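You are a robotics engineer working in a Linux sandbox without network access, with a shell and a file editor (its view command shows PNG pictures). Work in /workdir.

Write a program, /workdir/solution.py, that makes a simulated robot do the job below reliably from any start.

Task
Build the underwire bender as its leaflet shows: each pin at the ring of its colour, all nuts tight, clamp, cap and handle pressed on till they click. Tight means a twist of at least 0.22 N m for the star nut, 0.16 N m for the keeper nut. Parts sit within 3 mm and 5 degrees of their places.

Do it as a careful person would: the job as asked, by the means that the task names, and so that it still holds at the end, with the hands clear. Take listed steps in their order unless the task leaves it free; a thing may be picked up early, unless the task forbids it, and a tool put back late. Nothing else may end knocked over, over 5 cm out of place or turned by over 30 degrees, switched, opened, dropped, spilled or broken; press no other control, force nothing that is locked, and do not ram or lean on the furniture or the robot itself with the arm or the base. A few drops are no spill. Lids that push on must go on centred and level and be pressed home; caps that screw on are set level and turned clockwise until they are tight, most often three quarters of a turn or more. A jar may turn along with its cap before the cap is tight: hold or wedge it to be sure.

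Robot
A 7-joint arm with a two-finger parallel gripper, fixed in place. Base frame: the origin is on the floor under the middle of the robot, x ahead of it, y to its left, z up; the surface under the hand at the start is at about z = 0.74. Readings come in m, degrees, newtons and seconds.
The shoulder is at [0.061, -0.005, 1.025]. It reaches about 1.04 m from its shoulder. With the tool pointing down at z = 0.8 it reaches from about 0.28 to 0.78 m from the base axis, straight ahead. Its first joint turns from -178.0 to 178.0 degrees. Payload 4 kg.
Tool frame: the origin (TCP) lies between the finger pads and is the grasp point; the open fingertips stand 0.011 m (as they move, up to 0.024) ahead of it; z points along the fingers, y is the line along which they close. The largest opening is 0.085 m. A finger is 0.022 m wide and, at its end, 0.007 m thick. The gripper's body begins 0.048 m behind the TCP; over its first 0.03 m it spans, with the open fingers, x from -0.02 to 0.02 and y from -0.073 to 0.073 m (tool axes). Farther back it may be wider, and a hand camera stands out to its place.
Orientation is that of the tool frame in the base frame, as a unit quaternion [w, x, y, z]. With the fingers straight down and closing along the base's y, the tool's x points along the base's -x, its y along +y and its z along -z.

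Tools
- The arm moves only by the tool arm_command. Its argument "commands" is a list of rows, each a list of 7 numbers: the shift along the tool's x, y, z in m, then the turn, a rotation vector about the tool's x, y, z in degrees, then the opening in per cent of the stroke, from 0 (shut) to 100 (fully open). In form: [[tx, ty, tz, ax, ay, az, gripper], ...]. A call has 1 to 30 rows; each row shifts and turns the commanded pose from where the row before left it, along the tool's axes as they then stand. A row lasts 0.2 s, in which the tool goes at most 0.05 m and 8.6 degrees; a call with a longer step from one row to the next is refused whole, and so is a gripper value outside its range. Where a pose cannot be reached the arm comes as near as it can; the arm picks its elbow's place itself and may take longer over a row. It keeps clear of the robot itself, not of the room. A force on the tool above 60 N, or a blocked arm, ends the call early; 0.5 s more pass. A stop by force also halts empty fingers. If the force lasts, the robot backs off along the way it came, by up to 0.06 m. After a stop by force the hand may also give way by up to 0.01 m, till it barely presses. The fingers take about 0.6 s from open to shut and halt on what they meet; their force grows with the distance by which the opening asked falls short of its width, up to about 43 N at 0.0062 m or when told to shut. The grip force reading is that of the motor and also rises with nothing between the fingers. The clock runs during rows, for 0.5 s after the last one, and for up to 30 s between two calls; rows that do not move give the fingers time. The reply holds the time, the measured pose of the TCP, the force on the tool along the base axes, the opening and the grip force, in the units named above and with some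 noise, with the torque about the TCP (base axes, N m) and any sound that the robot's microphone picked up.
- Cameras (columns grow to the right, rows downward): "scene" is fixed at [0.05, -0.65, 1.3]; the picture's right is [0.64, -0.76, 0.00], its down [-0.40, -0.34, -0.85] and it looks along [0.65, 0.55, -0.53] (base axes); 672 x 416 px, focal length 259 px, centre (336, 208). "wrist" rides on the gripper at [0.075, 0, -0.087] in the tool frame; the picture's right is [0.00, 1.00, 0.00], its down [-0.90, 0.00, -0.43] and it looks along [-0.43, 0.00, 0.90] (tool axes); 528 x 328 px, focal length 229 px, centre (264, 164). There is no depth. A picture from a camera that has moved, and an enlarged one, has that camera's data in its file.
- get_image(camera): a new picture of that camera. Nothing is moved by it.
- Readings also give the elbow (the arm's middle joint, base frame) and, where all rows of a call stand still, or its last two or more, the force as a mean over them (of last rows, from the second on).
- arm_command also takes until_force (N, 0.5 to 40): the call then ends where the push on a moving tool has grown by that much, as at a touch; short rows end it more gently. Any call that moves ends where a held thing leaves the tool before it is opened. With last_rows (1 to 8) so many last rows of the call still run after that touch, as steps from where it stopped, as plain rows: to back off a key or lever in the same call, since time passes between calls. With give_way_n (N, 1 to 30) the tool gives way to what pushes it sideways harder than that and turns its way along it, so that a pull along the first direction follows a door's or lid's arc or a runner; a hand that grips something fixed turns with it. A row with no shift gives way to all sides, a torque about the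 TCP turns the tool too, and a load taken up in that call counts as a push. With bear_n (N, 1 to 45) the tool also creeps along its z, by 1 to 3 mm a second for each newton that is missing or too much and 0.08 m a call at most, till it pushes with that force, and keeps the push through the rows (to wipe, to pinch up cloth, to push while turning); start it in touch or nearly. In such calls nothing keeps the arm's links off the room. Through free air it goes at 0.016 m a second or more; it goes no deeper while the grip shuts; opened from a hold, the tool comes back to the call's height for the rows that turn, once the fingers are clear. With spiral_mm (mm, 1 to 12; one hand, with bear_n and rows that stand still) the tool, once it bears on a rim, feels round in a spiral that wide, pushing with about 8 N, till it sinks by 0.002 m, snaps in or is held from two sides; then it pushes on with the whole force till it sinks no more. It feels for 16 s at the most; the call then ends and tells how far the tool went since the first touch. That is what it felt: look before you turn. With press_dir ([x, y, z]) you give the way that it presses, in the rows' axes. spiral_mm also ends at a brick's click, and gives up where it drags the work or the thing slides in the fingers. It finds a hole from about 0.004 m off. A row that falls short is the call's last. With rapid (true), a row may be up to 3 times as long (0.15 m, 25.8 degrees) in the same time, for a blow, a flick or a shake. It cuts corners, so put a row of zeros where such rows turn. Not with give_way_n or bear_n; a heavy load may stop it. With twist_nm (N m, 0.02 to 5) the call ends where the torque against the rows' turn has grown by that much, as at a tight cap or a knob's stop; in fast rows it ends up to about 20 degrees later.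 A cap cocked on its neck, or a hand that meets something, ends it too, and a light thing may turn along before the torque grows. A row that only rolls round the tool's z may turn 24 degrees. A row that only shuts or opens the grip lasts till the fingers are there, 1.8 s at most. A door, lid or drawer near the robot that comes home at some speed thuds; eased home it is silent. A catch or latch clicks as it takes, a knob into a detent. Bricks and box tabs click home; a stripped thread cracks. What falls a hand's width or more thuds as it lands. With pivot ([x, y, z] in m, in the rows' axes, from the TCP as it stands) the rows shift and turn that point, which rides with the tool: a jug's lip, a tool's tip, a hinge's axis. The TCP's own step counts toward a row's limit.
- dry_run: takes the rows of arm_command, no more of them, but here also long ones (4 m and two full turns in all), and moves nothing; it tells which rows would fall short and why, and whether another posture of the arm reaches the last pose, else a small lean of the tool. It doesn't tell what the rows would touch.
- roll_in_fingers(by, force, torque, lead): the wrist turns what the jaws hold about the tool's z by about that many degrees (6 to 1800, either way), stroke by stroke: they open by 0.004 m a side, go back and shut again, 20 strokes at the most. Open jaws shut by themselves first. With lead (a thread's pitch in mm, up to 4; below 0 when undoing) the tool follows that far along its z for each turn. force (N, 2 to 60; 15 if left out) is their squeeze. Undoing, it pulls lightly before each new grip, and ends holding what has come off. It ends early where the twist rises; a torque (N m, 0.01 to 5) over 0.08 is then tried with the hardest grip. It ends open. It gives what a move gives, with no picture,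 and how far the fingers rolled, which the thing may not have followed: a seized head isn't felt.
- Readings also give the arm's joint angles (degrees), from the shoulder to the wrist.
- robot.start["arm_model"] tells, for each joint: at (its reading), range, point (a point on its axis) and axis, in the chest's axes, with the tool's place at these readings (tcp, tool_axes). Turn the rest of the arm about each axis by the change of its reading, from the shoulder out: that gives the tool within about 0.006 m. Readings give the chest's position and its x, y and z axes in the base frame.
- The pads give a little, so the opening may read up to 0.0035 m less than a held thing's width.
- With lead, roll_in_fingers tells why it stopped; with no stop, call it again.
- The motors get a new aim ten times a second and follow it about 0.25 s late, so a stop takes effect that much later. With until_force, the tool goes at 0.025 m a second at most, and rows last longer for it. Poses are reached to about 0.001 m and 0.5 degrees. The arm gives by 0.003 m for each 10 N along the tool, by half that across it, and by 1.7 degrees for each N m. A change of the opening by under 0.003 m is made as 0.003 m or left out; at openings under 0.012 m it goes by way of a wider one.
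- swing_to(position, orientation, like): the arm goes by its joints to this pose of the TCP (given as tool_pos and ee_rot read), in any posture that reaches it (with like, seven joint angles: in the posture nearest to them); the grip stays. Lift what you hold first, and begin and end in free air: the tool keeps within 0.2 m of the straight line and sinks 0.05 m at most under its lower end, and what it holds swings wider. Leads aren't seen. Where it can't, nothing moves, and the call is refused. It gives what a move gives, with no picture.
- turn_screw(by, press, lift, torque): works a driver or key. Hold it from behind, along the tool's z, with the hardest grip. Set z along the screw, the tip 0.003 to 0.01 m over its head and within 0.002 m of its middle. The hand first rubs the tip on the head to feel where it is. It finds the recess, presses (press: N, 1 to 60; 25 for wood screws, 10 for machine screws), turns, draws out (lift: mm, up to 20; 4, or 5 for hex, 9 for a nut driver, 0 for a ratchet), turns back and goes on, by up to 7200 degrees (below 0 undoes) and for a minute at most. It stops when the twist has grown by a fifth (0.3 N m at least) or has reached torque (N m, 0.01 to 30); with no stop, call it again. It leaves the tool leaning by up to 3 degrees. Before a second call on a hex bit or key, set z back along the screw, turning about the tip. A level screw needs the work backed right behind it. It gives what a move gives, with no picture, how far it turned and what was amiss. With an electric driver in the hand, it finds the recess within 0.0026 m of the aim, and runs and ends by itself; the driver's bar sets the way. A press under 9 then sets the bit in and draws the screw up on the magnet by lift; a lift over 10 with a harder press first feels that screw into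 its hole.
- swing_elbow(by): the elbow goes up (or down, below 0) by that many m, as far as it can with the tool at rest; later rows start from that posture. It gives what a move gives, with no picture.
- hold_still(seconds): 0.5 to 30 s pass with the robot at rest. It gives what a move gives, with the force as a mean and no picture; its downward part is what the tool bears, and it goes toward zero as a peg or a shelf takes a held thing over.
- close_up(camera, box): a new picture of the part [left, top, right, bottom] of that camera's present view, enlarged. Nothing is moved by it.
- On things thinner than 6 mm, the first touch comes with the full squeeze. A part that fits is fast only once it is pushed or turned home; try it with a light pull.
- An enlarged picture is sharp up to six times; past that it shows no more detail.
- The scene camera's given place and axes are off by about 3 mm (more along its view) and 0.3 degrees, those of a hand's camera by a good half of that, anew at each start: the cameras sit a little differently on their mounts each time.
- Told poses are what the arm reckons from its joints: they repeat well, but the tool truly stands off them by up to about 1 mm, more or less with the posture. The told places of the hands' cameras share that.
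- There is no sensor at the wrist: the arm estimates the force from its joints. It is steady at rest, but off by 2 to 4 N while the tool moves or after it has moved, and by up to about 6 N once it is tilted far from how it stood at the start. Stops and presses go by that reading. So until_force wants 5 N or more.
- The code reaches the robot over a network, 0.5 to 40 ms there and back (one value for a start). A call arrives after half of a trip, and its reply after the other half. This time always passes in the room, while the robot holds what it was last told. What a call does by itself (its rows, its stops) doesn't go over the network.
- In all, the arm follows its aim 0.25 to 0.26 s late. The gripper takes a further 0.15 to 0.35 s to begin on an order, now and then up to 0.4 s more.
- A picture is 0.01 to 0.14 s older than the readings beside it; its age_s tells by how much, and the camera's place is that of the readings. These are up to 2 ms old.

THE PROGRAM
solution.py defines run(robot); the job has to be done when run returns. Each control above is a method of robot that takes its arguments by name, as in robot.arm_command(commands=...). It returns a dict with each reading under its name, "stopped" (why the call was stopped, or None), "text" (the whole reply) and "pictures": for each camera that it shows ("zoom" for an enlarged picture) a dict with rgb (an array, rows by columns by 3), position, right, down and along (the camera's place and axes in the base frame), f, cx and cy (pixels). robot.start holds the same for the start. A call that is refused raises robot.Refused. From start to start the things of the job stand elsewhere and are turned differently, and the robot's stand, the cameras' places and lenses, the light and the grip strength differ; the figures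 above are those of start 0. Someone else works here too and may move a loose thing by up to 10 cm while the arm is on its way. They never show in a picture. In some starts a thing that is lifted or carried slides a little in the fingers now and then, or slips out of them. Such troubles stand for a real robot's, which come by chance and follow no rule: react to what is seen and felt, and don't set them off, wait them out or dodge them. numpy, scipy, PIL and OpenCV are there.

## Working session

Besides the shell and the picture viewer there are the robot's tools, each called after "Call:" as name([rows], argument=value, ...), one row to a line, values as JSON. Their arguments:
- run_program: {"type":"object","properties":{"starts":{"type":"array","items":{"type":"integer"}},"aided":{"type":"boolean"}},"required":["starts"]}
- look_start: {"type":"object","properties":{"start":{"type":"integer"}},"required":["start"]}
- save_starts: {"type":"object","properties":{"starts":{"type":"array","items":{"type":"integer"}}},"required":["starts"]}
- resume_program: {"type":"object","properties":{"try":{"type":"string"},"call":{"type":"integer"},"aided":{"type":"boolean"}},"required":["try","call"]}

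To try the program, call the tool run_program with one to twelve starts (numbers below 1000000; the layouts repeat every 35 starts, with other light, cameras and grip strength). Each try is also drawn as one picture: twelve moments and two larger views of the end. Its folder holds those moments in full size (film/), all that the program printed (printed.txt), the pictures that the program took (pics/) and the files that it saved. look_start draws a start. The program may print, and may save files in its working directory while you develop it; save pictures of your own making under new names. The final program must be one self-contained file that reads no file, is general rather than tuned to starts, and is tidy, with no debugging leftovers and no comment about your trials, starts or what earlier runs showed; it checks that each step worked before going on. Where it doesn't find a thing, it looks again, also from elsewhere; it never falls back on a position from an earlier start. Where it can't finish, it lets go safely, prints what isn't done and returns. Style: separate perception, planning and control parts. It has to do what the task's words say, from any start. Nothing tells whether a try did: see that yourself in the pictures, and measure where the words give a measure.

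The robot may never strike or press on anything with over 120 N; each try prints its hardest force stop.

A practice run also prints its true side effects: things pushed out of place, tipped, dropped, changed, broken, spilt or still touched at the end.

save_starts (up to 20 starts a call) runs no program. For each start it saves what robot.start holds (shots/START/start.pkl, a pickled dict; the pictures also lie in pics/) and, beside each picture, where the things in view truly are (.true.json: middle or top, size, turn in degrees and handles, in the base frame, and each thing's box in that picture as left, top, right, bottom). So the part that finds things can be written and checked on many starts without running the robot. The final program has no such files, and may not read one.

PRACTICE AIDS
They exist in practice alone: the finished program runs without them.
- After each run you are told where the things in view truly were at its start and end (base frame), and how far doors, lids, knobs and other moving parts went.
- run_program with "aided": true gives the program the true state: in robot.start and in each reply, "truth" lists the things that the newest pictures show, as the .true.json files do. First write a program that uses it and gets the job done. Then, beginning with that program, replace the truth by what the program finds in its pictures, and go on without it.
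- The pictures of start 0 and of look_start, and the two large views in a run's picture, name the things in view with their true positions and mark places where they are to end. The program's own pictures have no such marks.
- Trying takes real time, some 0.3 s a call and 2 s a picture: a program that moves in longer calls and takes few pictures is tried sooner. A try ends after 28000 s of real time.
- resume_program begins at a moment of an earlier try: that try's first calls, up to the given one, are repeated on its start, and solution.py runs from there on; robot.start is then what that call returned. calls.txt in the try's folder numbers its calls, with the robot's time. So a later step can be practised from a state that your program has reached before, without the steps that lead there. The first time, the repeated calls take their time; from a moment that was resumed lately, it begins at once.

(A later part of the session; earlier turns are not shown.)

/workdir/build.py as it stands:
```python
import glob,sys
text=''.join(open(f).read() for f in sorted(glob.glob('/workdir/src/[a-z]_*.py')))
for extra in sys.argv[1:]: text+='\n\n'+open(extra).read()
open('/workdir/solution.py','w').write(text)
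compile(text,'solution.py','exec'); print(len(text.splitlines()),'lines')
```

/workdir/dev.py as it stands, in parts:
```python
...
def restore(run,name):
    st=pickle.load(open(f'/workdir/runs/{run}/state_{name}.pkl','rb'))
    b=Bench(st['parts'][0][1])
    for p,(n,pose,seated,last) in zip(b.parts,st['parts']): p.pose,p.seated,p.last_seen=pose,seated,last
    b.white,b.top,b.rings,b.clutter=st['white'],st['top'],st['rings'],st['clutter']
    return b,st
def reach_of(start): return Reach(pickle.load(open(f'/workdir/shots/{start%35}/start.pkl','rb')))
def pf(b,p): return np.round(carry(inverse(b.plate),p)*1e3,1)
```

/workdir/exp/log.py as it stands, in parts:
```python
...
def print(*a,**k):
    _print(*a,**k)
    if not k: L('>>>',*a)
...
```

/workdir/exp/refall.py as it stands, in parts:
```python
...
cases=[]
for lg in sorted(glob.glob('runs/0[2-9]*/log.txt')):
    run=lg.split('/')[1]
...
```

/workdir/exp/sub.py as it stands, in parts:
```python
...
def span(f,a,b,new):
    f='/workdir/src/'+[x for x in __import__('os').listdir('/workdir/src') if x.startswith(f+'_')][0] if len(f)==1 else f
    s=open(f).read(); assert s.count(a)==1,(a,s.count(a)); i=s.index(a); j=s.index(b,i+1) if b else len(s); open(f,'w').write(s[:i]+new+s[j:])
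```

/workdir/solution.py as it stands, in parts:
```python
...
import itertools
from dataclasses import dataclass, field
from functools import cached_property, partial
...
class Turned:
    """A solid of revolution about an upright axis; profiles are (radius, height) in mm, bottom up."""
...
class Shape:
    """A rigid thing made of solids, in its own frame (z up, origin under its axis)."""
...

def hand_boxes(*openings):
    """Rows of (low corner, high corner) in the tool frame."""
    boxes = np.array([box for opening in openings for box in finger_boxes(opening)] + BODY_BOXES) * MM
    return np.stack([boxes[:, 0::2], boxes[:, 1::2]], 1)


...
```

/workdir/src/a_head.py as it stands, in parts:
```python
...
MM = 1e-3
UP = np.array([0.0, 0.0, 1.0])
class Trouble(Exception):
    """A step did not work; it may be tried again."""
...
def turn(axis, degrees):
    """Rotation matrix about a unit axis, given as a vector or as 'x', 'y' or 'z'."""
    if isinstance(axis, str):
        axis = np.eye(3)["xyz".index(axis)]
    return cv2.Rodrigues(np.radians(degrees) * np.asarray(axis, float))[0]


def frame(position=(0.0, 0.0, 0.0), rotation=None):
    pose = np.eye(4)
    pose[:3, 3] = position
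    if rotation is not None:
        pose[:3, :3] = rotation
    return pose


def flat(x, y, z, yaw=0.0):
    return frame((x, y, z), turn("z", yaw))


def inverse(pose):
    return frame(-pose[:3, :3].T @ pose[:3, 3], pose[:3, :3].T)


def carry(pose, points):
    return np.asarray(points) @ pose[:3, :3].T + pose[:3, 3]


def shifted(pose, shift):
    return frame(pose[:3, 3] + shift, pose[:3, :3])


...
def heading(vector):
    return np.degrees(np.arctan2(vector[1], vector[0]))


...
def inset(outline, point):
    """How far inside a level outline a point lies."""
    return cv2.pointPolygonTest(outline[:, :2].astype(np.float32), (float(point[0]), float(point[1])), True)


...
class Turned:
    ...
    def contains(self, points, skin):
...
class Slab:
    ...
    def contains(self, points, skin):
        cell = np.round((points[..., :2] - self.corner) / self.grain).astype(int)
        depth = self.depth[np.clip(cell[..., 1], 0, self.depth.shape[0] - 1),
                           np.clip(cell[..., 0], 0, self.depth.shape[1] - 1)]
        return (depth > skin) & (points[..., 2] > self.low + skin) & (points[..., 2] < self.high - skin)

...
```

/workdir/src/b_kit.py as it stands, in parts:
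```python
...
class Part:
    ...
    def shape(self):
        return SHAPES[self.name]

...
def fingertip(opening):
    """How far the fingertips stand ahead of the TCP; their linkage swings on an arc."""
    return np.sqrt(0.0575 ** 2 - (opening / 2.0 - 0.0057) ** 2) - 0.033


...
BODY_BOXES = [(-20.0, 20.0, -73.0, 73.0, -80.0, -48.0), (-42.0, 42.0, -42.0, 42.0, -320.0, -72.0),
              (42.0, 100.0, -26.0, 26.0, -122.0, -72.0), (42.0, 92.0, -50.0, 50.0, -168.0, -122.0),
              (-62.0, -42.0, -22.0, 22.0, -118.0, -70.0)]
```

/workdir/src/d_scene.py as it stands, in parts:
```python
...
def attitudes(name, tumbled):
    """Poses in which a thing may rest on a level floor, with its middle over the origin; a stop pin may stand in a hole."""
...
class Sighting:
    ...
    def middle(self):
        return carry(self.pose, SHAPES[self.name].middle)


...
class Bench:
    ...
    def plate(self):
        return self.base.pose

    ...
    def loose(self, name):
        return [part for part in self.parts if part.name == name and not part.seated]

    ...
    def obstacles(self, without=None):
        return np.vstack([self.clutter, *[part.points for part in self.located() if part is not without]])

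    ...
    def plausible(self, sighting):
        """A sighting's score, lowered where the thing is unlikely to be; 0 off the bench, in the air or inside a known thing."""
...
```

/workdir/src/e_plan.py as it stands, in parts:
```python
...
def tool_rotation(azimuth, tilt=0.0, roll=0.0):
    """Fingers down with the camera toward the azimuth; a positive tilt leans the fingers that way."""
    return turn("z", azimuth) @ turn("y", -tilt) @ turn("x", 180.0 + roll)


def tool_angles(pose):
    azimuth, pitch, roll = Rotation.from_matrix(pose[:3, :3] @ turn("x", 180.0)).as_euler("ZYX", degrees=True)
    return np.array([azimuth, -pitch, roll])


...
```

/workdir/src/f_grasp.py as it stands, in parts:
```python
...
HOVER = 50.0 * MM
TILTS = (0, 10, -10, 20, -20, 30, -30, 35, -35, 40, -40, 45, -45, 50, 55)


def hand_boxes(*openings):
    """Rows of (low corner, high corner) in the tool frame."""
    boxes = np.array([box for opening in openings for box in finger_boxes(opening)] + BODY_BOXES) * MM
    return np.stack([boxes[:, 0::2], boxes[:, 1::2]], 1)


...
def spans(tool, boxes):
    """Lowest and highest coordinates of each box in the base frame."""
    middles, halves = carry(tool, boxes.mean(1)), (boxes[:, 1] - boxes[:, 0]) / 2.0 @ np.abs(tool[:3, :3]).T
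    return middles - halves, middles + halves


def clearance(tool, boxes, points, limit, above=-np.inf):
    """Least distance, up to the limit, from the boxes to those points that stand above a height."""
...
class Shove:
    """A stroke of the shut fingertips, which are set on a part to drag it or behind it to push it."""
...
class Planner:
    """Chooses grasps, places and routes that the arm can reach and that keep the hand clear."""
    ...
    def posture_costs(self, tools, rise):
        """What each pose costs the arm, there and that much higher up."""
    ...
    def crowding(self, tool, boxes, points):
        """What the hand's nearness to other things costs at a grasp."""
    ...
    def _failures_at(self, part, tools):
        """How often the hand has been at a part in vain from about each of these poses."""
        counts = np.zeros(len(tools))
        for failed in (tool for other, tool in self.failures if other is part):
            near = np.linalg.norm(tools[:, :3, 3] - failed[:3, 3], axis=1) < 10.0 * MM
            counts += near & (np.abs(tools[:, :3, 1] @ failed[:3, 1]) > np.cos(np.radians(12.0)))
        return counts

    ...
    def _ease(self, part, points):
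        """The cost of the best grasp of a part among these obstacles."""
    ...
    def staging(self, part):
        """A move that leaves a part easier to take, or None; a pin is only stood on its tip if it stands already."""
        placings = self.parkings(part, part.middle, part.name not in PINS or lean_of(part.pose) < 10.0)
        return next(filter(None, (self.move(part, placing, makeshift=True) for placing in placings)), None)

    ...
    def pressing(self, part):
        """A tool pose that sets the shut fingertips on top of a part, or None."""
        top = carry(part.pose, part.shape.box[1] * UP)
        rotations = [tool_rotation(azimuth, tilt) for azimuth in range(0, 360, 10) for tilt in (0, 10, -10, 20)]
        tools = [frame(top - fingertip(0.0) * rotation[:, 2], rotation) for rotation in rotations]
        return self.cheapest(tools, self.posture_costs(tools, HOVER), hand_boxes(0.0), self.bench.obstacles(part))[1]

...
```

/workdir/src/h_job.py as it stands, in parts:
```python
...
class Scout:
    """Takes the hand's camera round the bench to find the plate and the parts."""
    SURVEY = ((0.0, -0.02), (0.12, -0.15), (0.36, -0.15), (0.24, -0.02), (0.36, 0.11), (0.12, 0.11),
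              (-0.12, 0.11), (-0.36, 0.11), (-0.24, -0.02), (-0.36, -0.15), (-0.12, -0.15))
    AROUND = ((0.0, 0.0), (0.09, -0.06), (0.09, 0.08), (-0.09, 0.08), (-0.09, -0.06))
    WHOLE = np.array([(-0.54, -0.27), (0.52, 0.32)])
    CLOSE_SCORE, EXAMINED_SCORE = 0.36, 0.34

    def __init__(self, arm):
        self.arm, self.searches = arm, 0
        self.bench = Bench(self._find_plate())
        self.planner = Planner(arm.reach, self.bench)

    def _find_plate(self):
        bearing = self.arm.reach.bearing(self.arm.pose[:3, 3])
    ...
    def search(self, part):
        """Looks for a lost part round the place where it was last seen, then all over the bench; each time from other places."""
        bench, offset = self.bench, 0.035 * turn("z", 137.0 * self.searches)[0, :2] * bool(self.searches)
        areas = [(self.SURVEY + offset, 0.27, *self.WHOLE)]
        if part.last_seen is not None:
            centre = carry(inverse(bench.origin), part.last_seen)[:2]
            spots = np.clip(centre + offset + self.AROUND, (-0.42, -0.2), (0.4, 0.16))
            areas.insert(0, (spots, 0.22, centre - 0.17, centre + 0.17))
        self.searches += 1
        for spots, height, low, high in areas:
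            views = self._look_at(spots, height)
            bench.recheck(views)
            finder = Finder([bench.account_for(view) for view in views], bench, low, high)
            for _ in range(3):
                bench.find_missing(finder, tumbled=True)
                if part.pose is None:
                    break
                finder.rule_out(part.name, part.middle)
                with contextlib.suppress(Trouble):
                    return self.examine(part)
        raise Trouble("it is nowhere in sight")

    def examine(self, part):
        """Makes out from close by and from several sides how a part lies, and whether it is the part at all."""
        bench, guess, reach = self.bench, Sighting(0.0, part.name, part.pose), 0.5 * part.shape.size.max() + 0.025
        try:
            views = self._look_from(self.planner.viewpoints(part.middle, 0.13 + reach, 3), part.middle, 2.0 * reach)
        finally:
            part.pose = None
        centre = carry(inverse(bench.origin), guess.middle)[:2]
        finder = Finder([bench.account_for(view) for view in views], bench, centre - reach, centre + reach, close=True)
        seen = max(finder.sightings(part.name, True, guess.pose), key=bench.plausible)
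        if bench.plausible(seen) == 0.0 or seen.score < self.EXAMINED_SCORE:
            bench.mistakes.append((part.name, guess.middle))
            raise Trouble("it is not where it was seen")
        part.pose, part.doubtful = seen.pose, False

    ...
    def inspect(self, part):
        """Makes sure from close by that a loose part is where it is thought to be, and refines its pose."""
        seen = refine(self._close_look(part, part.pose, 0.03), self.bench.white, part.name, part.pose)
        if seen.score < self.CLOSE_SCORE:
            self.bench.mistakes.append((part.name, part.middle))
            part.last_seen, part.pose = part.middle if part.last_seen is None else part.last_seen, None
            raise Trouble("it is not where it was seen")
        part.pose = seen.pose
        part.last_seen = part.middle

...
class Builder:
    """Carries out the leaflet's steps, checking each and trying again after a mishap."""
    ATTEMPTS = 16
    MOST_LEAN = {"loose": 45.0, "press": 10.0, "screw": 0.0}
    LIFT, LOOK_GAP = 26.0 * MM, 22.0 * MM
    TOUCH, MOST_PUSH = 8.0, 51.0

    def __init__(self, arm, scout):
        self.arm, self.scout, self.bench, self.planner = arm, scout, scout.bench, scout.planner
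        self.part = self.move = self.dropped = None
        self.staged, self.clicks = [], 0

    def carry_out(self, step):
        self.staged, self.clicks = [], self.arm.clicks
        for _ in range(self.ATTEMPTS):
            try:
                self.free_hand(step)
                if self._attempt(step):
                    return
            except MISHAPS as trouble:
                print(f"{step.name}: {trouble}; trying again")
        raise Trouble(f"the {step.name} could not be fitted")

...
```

```bash
cd /workdir && for r in 032_start118 033_start113; do ls -l --time-style=full-iso runs/$r/solution.py runs/$r/v001* runs/$r/log.txt runs/$r/film.png | cut -c30-120; tail -1 runs/$r/log.txt | cut -c1-100; done; uptime; sed -n 300,348p src/f_grasp.py
```

```text
657 1970-01-01 00:00:00.000000000 +0000 runs/032_start118/film.png
633 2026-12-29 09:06:26.762228127 +0000 runs/032_start118/log.txt
100 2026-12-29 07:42:05.729670348 +0000 runs/032_start118/solution.py
376 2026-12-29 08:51:01.710395698 +0000 runs/032_start118/v001_search.pkl
1791.2 c61 >>> done
565 1970-01-01 00:00:00.000000000 +0000 runs/033_start113/film.png
582 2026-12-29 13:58:03.207065413 +0000 runs/033_start113/log.txt
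100 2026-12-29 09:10:16.374239115 +0000 runs/033_start113/solution.py
150 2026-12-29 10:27:21.068545561 +0000 runs/033_start113/v001_search.pkl
4620.4 c836 >>> ended the keeper nut could not be fitted
 14:08:05 up 11:40,  0 users,  load average: 0.04, 0.13, 0.26
        touching = self.neighbours(added, 4.0 * MM)
        return [part for part in self.neighbours(added, 0.07) if part.name != step.name and (part in touching or is_hemmed(part))]

    def staging(self, part):
        """A move that leaves a part easier to take, or None; a pin is only stood on its tip if it stands already."""
        placings = self.parkings(part, part.middle, part.name not in PINS or lean_of(part.pose) < 10.0)
        return next(filter(None, (self.move(part, placing, makeshift=True) for placing in placings)), None)

    def _shoves_along(self, part, way, points):
        """The shoves in one direction, of a few lengths, for which both the part and the hand have room."""
        own, boxes = part.points, hand_boxes(0.0)
        low, high = own[:, 2].min(), own[:, 2].max()
        rails = carry(inverse(part.pose), points[(points[:, 2] > low + 2.5 * MM) & (points[:, 2] < high)])
        strokes = list(itertools.takewhile(
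            lambda stroke: not part.shape.contains(rails - stroke @ part.pose[:3, :3], 1.2 * MM).any()
            and inset(self.bench.top, part.middle + stroke) > 0.07, np.outer(np.arange(5.0, 101.0, 5.0) * MM, way)))
        for drags, swerve, tilt in itertools.product((False, True), range(0, 360, 45), (0, 20, -20, 40)):
            tool = frame((*part.middle[:2], 0.0), tool_rotation(heading(way) + swerve, tilt))
            bottom = spans(tool, boxes)[0][:, 2].min()
            tool = shifted(tool, (low + 0.25 * (high - low) - bottom) * UP - fingertip(0.0) * tool[:3, 2] * (1.0, 1.0, 0.0))
            while clearance(tool, boxes, own, 2.5 * MM) < (0.5 if drags else 2.5) * MM:
                tool = shifted(tool, MM * (UP if drags else -way))
            cost = 6.0 * drags + self.posture_costs([tool], HOVER)[0] + self.crowding(tool, boxes, points)
            for stroke in strokes if cost < np.inf else []:
                end = shifted(tool, stroke)
                if self.posture_costs([end], HOVER)[0] + self.crowding(end, boxes, points) == np.inf:
                    break
                yield Shove(tool, stroke, drags, cost + 40.0 * self._failures_at(part, tool[None])[0])

    def shove(self, part):
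        """The shove that leaves a hemmed-in part easiest to take or, failing that, moves it farthest; None if there is none."""
        points, best = self.bench.obstacles(part), {}
        points = points[np.linalg.norm(points - part.middle, axis=1) < 0.35]
        for azimuth in range(0, 360, 15):
            for shove in self._shoves_along(part, turn("z", azimuth)[:, 0], points):
                length = round(np.linalg.norm(shove.stroke) / MM)
                if length in (15, 30, 50, 75, 100):
                    best[azimuth, length] = min(best.get((azimuth, length), shove), shove, key=lambda shove: shove.cost)
        chosen = (np.inf, None)
        for (_, length), shove in sorted(best.items(), key=lambda item: item[1].cost + 0.2 * item[0][1]):
            if shove.cost + 0.2 * length < chosen[0]:
                ease = self._ease(Part(part.name, shifted(part.pose, shove.stroke)), points)
                total = shove.cost + 0.2 * length + min(ease, 200.0 - 0.5 * length)
                chosen = min(chosen, (total, shove), key=lambda choice: choice[0])
        return chosen[1]

    def pressing(self, part):
        """A tool pose that sets the shut fingertips on top of a part, or None."""
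        top = carry(part.pose, part.shape.box[1] * UP)
```

```bash
cd /workdir && cat > exp/e1.py <<'E'
from exp.sub import *
span('f','    def _shoves_along(self','    def pressing(','''    def _strokes(self, part, way, points):
        """Ever longer level shifts of a part in one direction, as far as it runs clear and stays well on the bench."""
        low, high = np.percentile(part.points[:, 2], (0, 100))
        walls = carry(inverse(part.pose), points[(points[:, 2] > low + 2.5 * MM) & (points[:, 2] < high)])

        def is_free(stroke):
            jammed = part.shape.contains(walls - stroke @ part.pose[:3, :3], 1.2 * MM).any()
            return not jammed and inset(self.bench.top, part.middle + stroke) > 0.07

        return list(itertools.takewhile(is_free, np.outer(np.arange(5.0, 101.0, 5.0) * MM, way)))

    def _shoves_along(self, part, way, points):
        """The shoves in one direction for which both the part and the hand have room."""
        own, boxes, strokes = part.points, hand_boxes(0.0), self._strokes(part, way, points)
        low, high = np.percentile(own[:, 2], (0, 100))
        for contact, swerve, tilt in itertools.product(SHOVE_CONTACTS * (len(strokes) > 2), range(0, 360, 90), (0, 20, -20, 35)):
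            drags, ahead, aside, height, cost = contact
            tool = frame(rotation=tool_rotation(heading(way) + swerve, tilt))
            place = part.middle + (ahead * way + aside * np.cross(UP, way)) * MM - fingertip(0.0) * tool[:3, 2]
            tool[:3, 3] = *place[:2], low + height * (high - low) - spans(tool, boxes)[0][:, 2].min()
            while clearance(tool, boxes[:-len(BODY_BOXES)], own, 2.0 * MM) < (0.5 if drags else 2.0) * MM:
                tool = shifted(tool, MM * (UP if drags else -2.0 * way))
            tools = np.array([tool] + [shifted(tool, stroke) for stroke in strokes])
            efforts = self.posture_costs(tools, HOVER)
            cost += efforts[0] + self.crowding(tool, boxes, points) + 40.0 * self._failures_at(part, tools[:1])[0]
            for stroke, end, effort in zip(strokes, tools[1:], efforts[1:]):
                if cost + effort == np.inf or self.crowding(end, boxes, points) == np.inf:
                    break
                yield Shove(tool, stroke, drags, cost + 0.2 * np.linalg.norm(stroke) / MM)

    def shove(self, part):
        """The shove that leaves a hemmed-in part easiest to take or else freest, never deeper under something; or None."""
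        points, own, shoves = self.bench.obstacles(part), part.points, {}
        points = points[np.linalg.norm(points - part.middle, axis=1) < 0.3]
        tall = cKDTree(points[points[:, 2] > part.middle[2], :2])
        for azimuth in np.arange(0.0, 360.0, 22.5):
            for shove in self._shoves_along(part, self.bench.plate[:3, :3] @ turn("z", azimuth)[:, 0], points):
                key = azimuth, round(np.linalg.norm(shove.stroke) / MM)
                if key[1] in (15, 30, 50, 75, 100) and (key not in shoves or shove.cost < shoves[key].cost):
                    shoves[key] = shove
        best, cover = (np.inf, None), np.mean(tall.query(own[:, :2])[0] < 2.0 * MM)
        for shove in sorted(shoves.values(), key=lambda shove: shove.cost):
            room = np.minimum(tall.query((own + shove.stroke)[:, :2])[0], 0.05)
            if shove.cost < best[0] and np.mean(room < 2.0 * MM) < cover + 0.05:
                ease = self._ease(Part(part.name, shifted(part.pose, shove.stroke)), points)
                best = min(best, (shove.cost + min(ease, 300.0 - 4.0 * room.mean() / MM), shove), key=lambda pair: pair[0])
        return best[1]

''')
sub('f','''TILTS = (0, 10, -10, 20, -20, 30, -30, 35, -35, 40, -40, 45, -45, 50, 55)
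''','''TILTS = (0, 10, -10, 20, -20, 30, -30, 35, -35, 40, -40, 45, -45, 50, 55)
# Where the fingertips meet a part to shove it: on top or not, mm ahead and aside of its middle, share of its height, cost.
SHOVE_CONTACTS = [(True, 0.0, 0.0, 0.8, 6.0), (True, 6.0, 0.0, 0.8, 12.0), (True, 0.0, 6.0, 0.8, 12.0), (True, 0.0, -6.0, 0.8, 12.0),
                  *[(False, 0.0, aside, height, abs(aside) + 20.0 * (height - 0.25))
                    for aside in (0.0, 10.0, -10.0) for height in (0.25, 0.78)]]
''')
sub('h','''        if bench.plausible(seen) == 0.0 or seen.score < self.EXAMINED_SCORE:
            bench.mistakes.append((part.name, guess.middle))
            raise Trouble("it is not where it was seen")
''','''        score = seen.score * (bench.plausible(seen) > 0.0)
        if score < self.CERTAIN_SCORE:
            bench.mistakes.append((part.name, guess.middle))
        else:
            part.last_seen = seen.middle
        if score < self.EXAMINED_SCORE:
            raise Trouble("it is not where it was seen")
''')
sub('h','''            self.bench.mistakes.append((part.name, part.middle))
''','')
sub('h','CLOSE_SCORE, EXAMINED_SCORE = 0.36, 0.34','CLOSE_SCORE, EXAMINED_SCORE, CERTAIN_SCORE = 0.36, 0.34, 0.46')
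sub('h','self.arm, self.searches = arm, 0','self.arm, self.searches, self.misses = arm, 0, 0')
sub('h','''        raise Trouble("it is nowhere in sight")''','''        self.misses += 1
        raise Trouble(f"the {part.name} is nowhere in sight")''')
sub('h','''        self.staged, self.clicks = [], self.arm.clicks
        for _ in range(self.ATTEMPTS):
''','''        self.staged, self.clicks, self.scout.misses = [], self.arm.clicks, 0
        for _ in range(self.ATTEMPTS):
            if self.scout.misses >= self.SEARCHES:
                break
''')
sub('h','    ATTEMPTS = 16\n','    ATTEMPTS, SEARCHES = 16, 5\n')
E
python3 -m exp.e1 && cat > exp/t9.py <<'E'
from dev import *
for run,name,part,st0 in (('033_start113','search008','keeper nut','exam005'),('032_start118','search008','keeper plate','exam005'))[int(sys.argv[1])::2]:
    b,st=restore(run,st0); p=[x for x in b.loose(part) if x.pose is not None][0]; pl=Planner(reach_of(int(run[-3:])),b)
    if part=='keeper nut': p.pose=flat(*carry(b.plate,(0.135,0.016,0))[:2],b.z,169)@attitudes(part,True)[1]
    print(pf(b,p.middle),p.pose[:3,2]@b.plate[:3,:3])
    for k in range(3):
        t0=time.time(); m=pl.staging(p); print('staging',m and m.cost,'%.0fs'%(time.time()-t0))
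        if m: break
        t0=time.time(); r=pl.shove(p); print(r and ('drag' if r.drags else 'push',r.stroke@b.plate[:3,:3]*1e3,'from',pf(b,r.start[:3,3]),np.round(tool_angles(r.start)),round(r.cost)),'%.0fs'%(time.time()-t0))
        if not r: break
        p.pose=shifted(p.pose,r.stroke)
E
export OMP_NUM_THREADS=1 OPENBLAS_NUM_THREADS=1; (python3 -m exp.t9 0 > /tmp/a.txt 2>&1 & python3 -m exp.t9 1 > /tmp/b.txt 2>&1; wait); cat /tmp/a.txt /tmp/b.txt
```

```text
[135.   16.   -4.3] [-0.19 -0.98 -0.  ]
staging None 53s
('push', array([15.,  0.,  0.]), 'from', array([125. ,  34.3,  28.7]), array([  0., -20.,  -0.]), 53) 36s
staging None 41s
('drag', array([ 0., 15., -0.]), 'from', array([150. ,  30.3,  29.1]), array([  0., -20.,  -0.]), 40) 28s
staging None 40s
('drag', array([-38.27,  92.39,  -0.  ]), 'from', array([155.5,  33.3,  32.8]), array([-67.,  -0.,  -0.]), 57) 44s
[ 81.4 -46.6   3.7] [ 0.   -0.01  1.  ]
staging None 3s
('drag', array([ -0., -30.,   0.]), 'from', array([ 81.4, -46.6,  33.3]), array([-0., -0., -0.]), 12) 134s
staging 1.8692926182730698 0s
```

```bash
cd /workdir && sed -i 's/b.z,169)/b.z,169+yaw_of(b.plate))/' exp/t9.py && export OMP_NUM_THREADS=1 OPENBLAS_NUM_THREADS=1; (timeout 400 python3 -m exp.t9 0 > /tmp/a.txt 2>&1 & (python3 build.py; python3 -m pyflakes solution.py; awk 'length>130' solution.py | wc -l; awk 'length>135 {print NR": "length}' solution.py; grep -n "#" solution.py | cut -c1-170) > /tmp/b.txt 2>&1; wait); cat /tmp/a.txt /tmp/b.txt
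```

```text
[135.   16.   -4.3] [-0.98  0.19 -0.  ]
staging None 42s
('push', array([15.,  0.,  0.]), 'from', array([119. ,  34.3,  28.7]), array([  0., -20.,  -0.]), 52) 31s
staging None 34s
('drag', array([ 0., 15., -0.]), 'from', array([150. ,  30.3,  30.1]), array([  0., -20.,  -0.]), 38) 33s
staging None 45s
('drag', array([ 0., 75., -0.]), 'from', array([150. ,  37. ,  32.8]), array([ 0., -0., -0.]), 43) 57s
2378 lines
python3.13: No module named pyflakes
5
1669: 138
25:MISHAPS = (Trouble, ArithmeticError, LookupError, TypeError, ValueError, cv2.error)     # odd pictures may upset a fit
28:# ======================================================================== geometry
258:# ======================================================================== the kit and the hand
278:# The base plate's frame: origin on its top at the centre post, x toward the lock hole, y toward the leaflet.
332:# Lettering and drawings: points on them and a radius round each, in mm.
338:LEDGES = (8.0 * MM, PLATE_THICKNESS, 24.0 * MM, RACK_HEIGHT, 45.0 * MM, 56.0 * MM)    # where a fallen part may rest
340:# Colours against that of the bench: lightness, how far it may vary, redness, yellowness.
354:TIPPED_LEANS = {"keeper nut": (64.0,), "star nut": (45.0,)}     # stepped parts may also rest on two rims
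363:    point: tuple            # midway between them
365:    depth: float            # how far the fingertips pass that point while the part stands upright
366:    across: tuple = None    # the line of closing; None on a round body
392:    seat: tuple             # where the part's origin goes, in the frame of its carrier
393:    entry: float            # how far above the seat it first meets its peg or hole
394:    fit: str = "loose"      # or "press" or "screw"
395:    carrier: str = None     # the part that bears the seat; None for the base plate
396:    through: str = None     # a part whose hole it passes on its way to the seat
397:    twist: float = 0.0      # N m, the least that counts as tight
398:    lead: float = 0.0       # of the thread
414:    *[Step(name, (0, 0, -11), 11) for name in STOP_PINS],       # measured from the ring of the pin's colour
421:    pose: np.ndarray = None         # None while it is held or lost
423:    doubtful: bool = False          # it may have tipped over or rolled
424:    last_seen: np.ndarray = None    # where to begin a search for it
468:# ======================================================================== perception
481:        self.novelty = np.ones(self.rgb.shape[:2], np.float32)      # 0 where an edge is accounted for
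482:        self.relief = np.zeros(self.rgb.shape[:2], np.float32)      # how high over the bench a known thing shows
786:CLOSE_SLACK = 2.0       # gloss makes colours less sure from close by
1224:# ======================================================================== planning
1295:# Where the fingertips meet a part to shove it: on top or not, mm ahead and aside of its middle, share of its height, cost.
1408:    placing: callable       # gives (cost, place) for a pinch and a hold
1430:        self.failures = []      # (part, tool pose) of grasps and shoves that are not to be repeated
1722:# ======================================================================== control
1921:# ======================================================================== the job
```

```bash
cd /workdir && cat > exp/unused.py <<'E'
import ast,re,collections
src=open('solution.py').read(); t=ast.parse(src); words=collections.Counter(re.findall(r'[A-Za-z_]\w*',src))
names=set()
for n in ast.walk(t):
    if isinstance(n,(ast.FunctionDef,ast.ClassDef)): names.add(n.name)
    elif isinstance(n,ast.Name) and isinstance(n.ctx,ast.Store): names.add(n.id)
    elif isinstance(n,ast.Attribute) and isinstance(n.ctx,ast.Store): names.add(n.attr)
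    elif isinstance(n,ast.alias): names.add(n.asname or n.name)
print('once:',[n for n in names if words[n]<2])
for f in ast.walk(t):
    if isinstance(f,ast.FunctionDef):
        loads={n.id for n in ast.walk(f) if isinstance(n,ast.Name) and isinstance(n.ctx,ast.Load)}
        st={n.id for n in ast.walk(f) if isinstance(n,ast.Name) and isinstance(n.ctx,ast.Store)}|{a.arg for a in f.args.args}
        u=st-loads-{'_','self'}
        if u: print(f.name,u)
E
python3 exp/unused.py; awk 'length>130 {print NR": "$0}' solution.py
export OMP_NUM_THREADS=1 OPENBLAS_NUM_THREADS=1; (timeout 200 python3 -m exp.plan 0 3 17 > /tmp/a.txt 2>&1 & timeout 200 python3 -m exp.plan 0 22 29 > /tmp/b.txt 2>&1; wait); cat /tmp/a.txt /tmp/b.txt; sed -i 's/runs\/0\[2-9\]\*/runs\/0[2-3]*/' exp/refall.py; timeout 360 ./ra '031_start120'
```

```text
once: ['field']
edges {'eye'}
298: STOP_PIN = Shape(Turned([(3.5, 0.0), (3.5, 11.0)]), Turned([(8.0, 11.0), (8.0, 33.8), (6.8, 35.0)], rims=[(8.0, 11.0), (6.8, 35.0)]))
930:         """Poses at which the outline and the colour of a thing seen from above match best; if it tumbled, the outline counts more."""
1218:         slides = itertools.product(np.arange(-6.0, 7.0, 3.0) * MM, np.arange(-3.0, 10.0, 3.0) * MM, np.radians([-10.0, 0.0, 10.0]))
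1296: SHOVE_CONTACTS = [(True, 0.0, 0.0, 0.8, 6.0), (True, 6.0, 0.0, 0.8, 12.0), (True, 0.0, 6.0, 0.8, 12.0), (True, 0.0, -6.0, 0.8, 12.0),
1669:             if clearance(tools[index], boxes, points, 0.025) >= 0.025 and spans(tools[index], boxes)[0][:, 2].min() > self.bench.z + 0.03:
3 39s nut S2(10,10); nut S3(10,10)
17 34s nut S3(10,10); roller D25(10,10)
22 37s nut S2(10,10)
29 19s 
0.61 0.24 50s|0.49 0.28 54s|0.62 0.17 56s|0.57 0.27 61s|0.56 0.15 64s|0.62 0.31 65s|0.59 0.21 53s|0.56 0.29 62s|
1_120 148 keeper nut | true {} | [] | other ['0.58 [268. -38. -5.]'] 95s
```

```bash
cd /workdir && cat > exp/e1.py <<'E'
from exp.sub import *
sub('a','from dataclasses import dataclass, field','from dataclasses import dataclass')
sub('b','STOP_PIN = Shape(Turned([(3.5, 0.0), (3.5, 11.0)]), Turned(','STOP_PIN = Shape(Turned([(3.5, 0.0), (3.5, 11.0)]),\n                 Turned(')
sub('d','''"""Poses at which the outline and the colour of a thing seen from above match best; if it tumbled, the outline counts more."""''',
 '''"""Poses at which a thing's outline and colour match best from above; if it tumbled, the outline counts more."""''')
sub('d','''        slides = itertools.product(np.arange(-6.0, 7.0, 3.0) * MM, np.arange(-3.0, 10.0, 3.0) * MM, np.radians([-10.0, 0.0, 10.0]))
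''','''        steps = np.arange(-6.0, 7.0, 3.0) * MM
        slides = itertools.product(steps, steps + 3.0 * MM, np.radians([-10.0, 0.0, 10.0]))
''')
span('f','SHOVE_CONTACTS = [','\n\ndef hand_boxes','''SHOVE_CONTACTS = [(True, 0.0, 0.0, 0.8, 6.0),
                  *[(True, ahead, aside, 0.8, 12.0) for ahead, aside in ((6.0, 0.0), (0.0, 6.0), (0.0, -6.0))],
                  *[(False, 0.0, aside, height, abs(aside) + 20.0 * (height - 0.25))
                    for aside in (0.0, 10.0, -10.0) for height in (0.25, 0.78)]]
''')
sub('f','''            if clearance(tools[index], boxes, points, 0.025) >= 0.025 and spans(tools[index], boxes)[0][:, 2].min() > self.bench.z + 0.03:
''','''            is_high = spans(tools[index], boxes)[0][:, 2].min() > self.bench.z + 0.03
            if is_high and clearance(tools[index], boxes, points, 0.025) >= 0.025:
''')
E
python3 -m exp.e1 && python3 build.py && python3 exp/unused.py; awk 'length>130' solution.py | wc -l; grep -n "open(\|pickle\|truth\|import " solution.py; rm -rf src_bak_034; cp -r src src_bak_034; cp solution.py sol_034.py; export OMP_NUM_THREADS=1; timeout 200 python3 -m exp.plan 0 29; sed -n '/^class Builder/,/def _travel/p' solution.py; df -h /workdir | tail -1
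```

```text
2382 lines
once: []
edges {'eye'}
0
6:import contextlib
7:import itertools
8:from dataclasses import dataclass
9:from functools import cached_property, partial
11:import cv2
12:import numpy as np
13:from scipy import ndimage
14:from scipy.spatial import cKDTree
15:from scipy.spatial.transform import Rotation
2251:        self._open()
2256:    def _open(self):
2317:        self._open()
2350:            self._open()
29 17s 
class Builder:
    """Carries out the leaflet's steps, checking each and trying again after a mishap."""
    ATTEMPTS, SEARCHES = 16, 5
    MOST_LEAN = {"loose": 45.0, "press": 10.0, "screw": 0.0}
    LIFT, LOOK_GAP = 26.0 * MM, 22.0 * MM
    TOUCH, MOST_PUSH = 8.0, 51.0

    def __init__(self, arm, scout):
        self.arm, self.scout, self.bench, self.planner = arm, scout, scout.bench, scout.planner
        self.part = self.move = self.dropped = None
        self.staged, self.clicks = [], 0

    def carry_out(self, step):
        self.staged, self.clicks, self.scout.misses = [], self.arm.clicks, 0
        for _ in range(self.ATTEMPTS):
            if self.scout.misses >= self.SEARCHES:
                break
            try:
                self.free_hand(step)
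                if self._attempt(step):
                    return
            except MISHAPS as trouble:
                print(f"{step.name}: {trouble}; trying again")
        raise Trouble(f"the {step.name} could not be fitted")

    def _attempt(self, step):
        """One go at a step; False where it only got the part into a better position."""
        part = next((part for part in self.bench.loose(step.name) if self._is_started(part, step)), None)
        tight = False
        if part is None:
            part, move, direct = self._choose(step)
            self._take(part, move)
            if not direct:
                self._set_down()
                self.staged.append(part)
                return False
            self._insert(step)
            tight = step.fit == "screw" and self._tighten(step)
            self._let_go(step)
        elif step.fit == "screw":
            self._grasp(part, self._move_to_seat(part, step))
            tight = self._tighten(step)
            self._let_go(step)
        if step.fit == "press" and self.arm.clicks == self.clicks:
            self._press(part, step)
        if self._height(part, step) > 2.5 * MM or (step.fit == "screw" and not tight):
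            raise Trouble("it is not home yet")
        part.seated = True
        if part.is_round:
            part.pose = self.bench.seat(step)
        return True

    def _height(self, part, step):
        """How far a part stands over its seat; infinite unless it is on the seat's line."""
        if part.pose is None:
            return np.inf
        offset = inverse(self.bench.seat(step)) @ part.pose
        askew = lean_of(offset) > 5.0 or (not part.is_round and abs(yaw_of(offset)) > 4.0)
        return np.inf if askew or np.linalg.norm(offset[:2, 3]) > 2.5 * MM else offset[2, 3]

    def _is_started(self, part, step):
        """Whether a part is already so far on its peg that it need not be taken off again."""
        return self._height(part, step) < (2.5 if step.fit == "loose" else step.entry / 2.0) * MM

    def _move_to_seat(self, part, step):
        rise, most_lean = step.entry * MM + self.LOOK_GAP, self.MOST_LEAN[step.fit]
        return self.planner.move(part, partial(self.planner.seating, part, self.bench.seat(step), rise, most_lean))

    def _locate(self, step):
        """The loose parts that a step may use. Whatever was dropped is looked for first, lest it lie in the way."""
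        dropped, self.dropped, parts = self.dropped, None, self.bench.loose(step.name)
        if dropped is not None and dropped.pose is None:
            self.scout.search(dropped)
        if all(part.pose is None for part in parts):
            self.scout.search(parts[0])
        for part in parts:
            if part.pose is not None and part.doubtful:
                self.scout.examine(part)
        return [part for part in parts if part.pose is not None]

    def _choose(self, step):
        """The part to take next and a move for it, and whether that move ends on the step's seat."""
        planner, parts = self.planner, self._locate(step)

        def others(found):
            return [part for part in found if part not in parts + self.staged]

        options = [(others(planner.shut_in(step)), False), (parts, True)]
        if sum(part in parts for part in self.staged) >= 3:
            options.append((others(planner.neighbours(self.bench.seat(step)[None, :3, 3], 0.09))[:2], False))
        for candidates, direct in options + [(parts, False), (others(planner.neighbours(parts[0].points, 0.035))[:2], False)]:
            moves = [(part, self._move_to_seat(part, step) if direct else planner.staging(part)) for part in candidates]
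            moves = [(part, move, direct) for part, move in moves if move is not None]
            if moves:
                return min(moves, key=lambda choice: choice[1].cost)
        self._shove(parts[0])
        raise Trouble("the fingers could not get round it")

    def _shove(self, part):
        """Moves a part out of a tight place with the shut fingertips, if that can be done; it has to be found again."""
        arm, shove = self.arm, self.planner.shove(part)
        try:
            if shove is not None:
                self.planner.failures.append((part, shove.start))
                arm.grip(0.0)
                self._travel(shifted(shove.start, HOVER * UP))
                if arm.feel_down(shove.start[2, 3] - 2.0 * MM * shove.drags, 6.0) < 5.0 * MM:
                    arm.sweep(shove.stroke, 8.0 * shove.drags)
                arm.rise(HOVER)
        finally:
            part.last_seen, part.pose = part.middle, None

    def _travel(self, goal):
/dev/vda        252G  4.0G   78G   5% /
```

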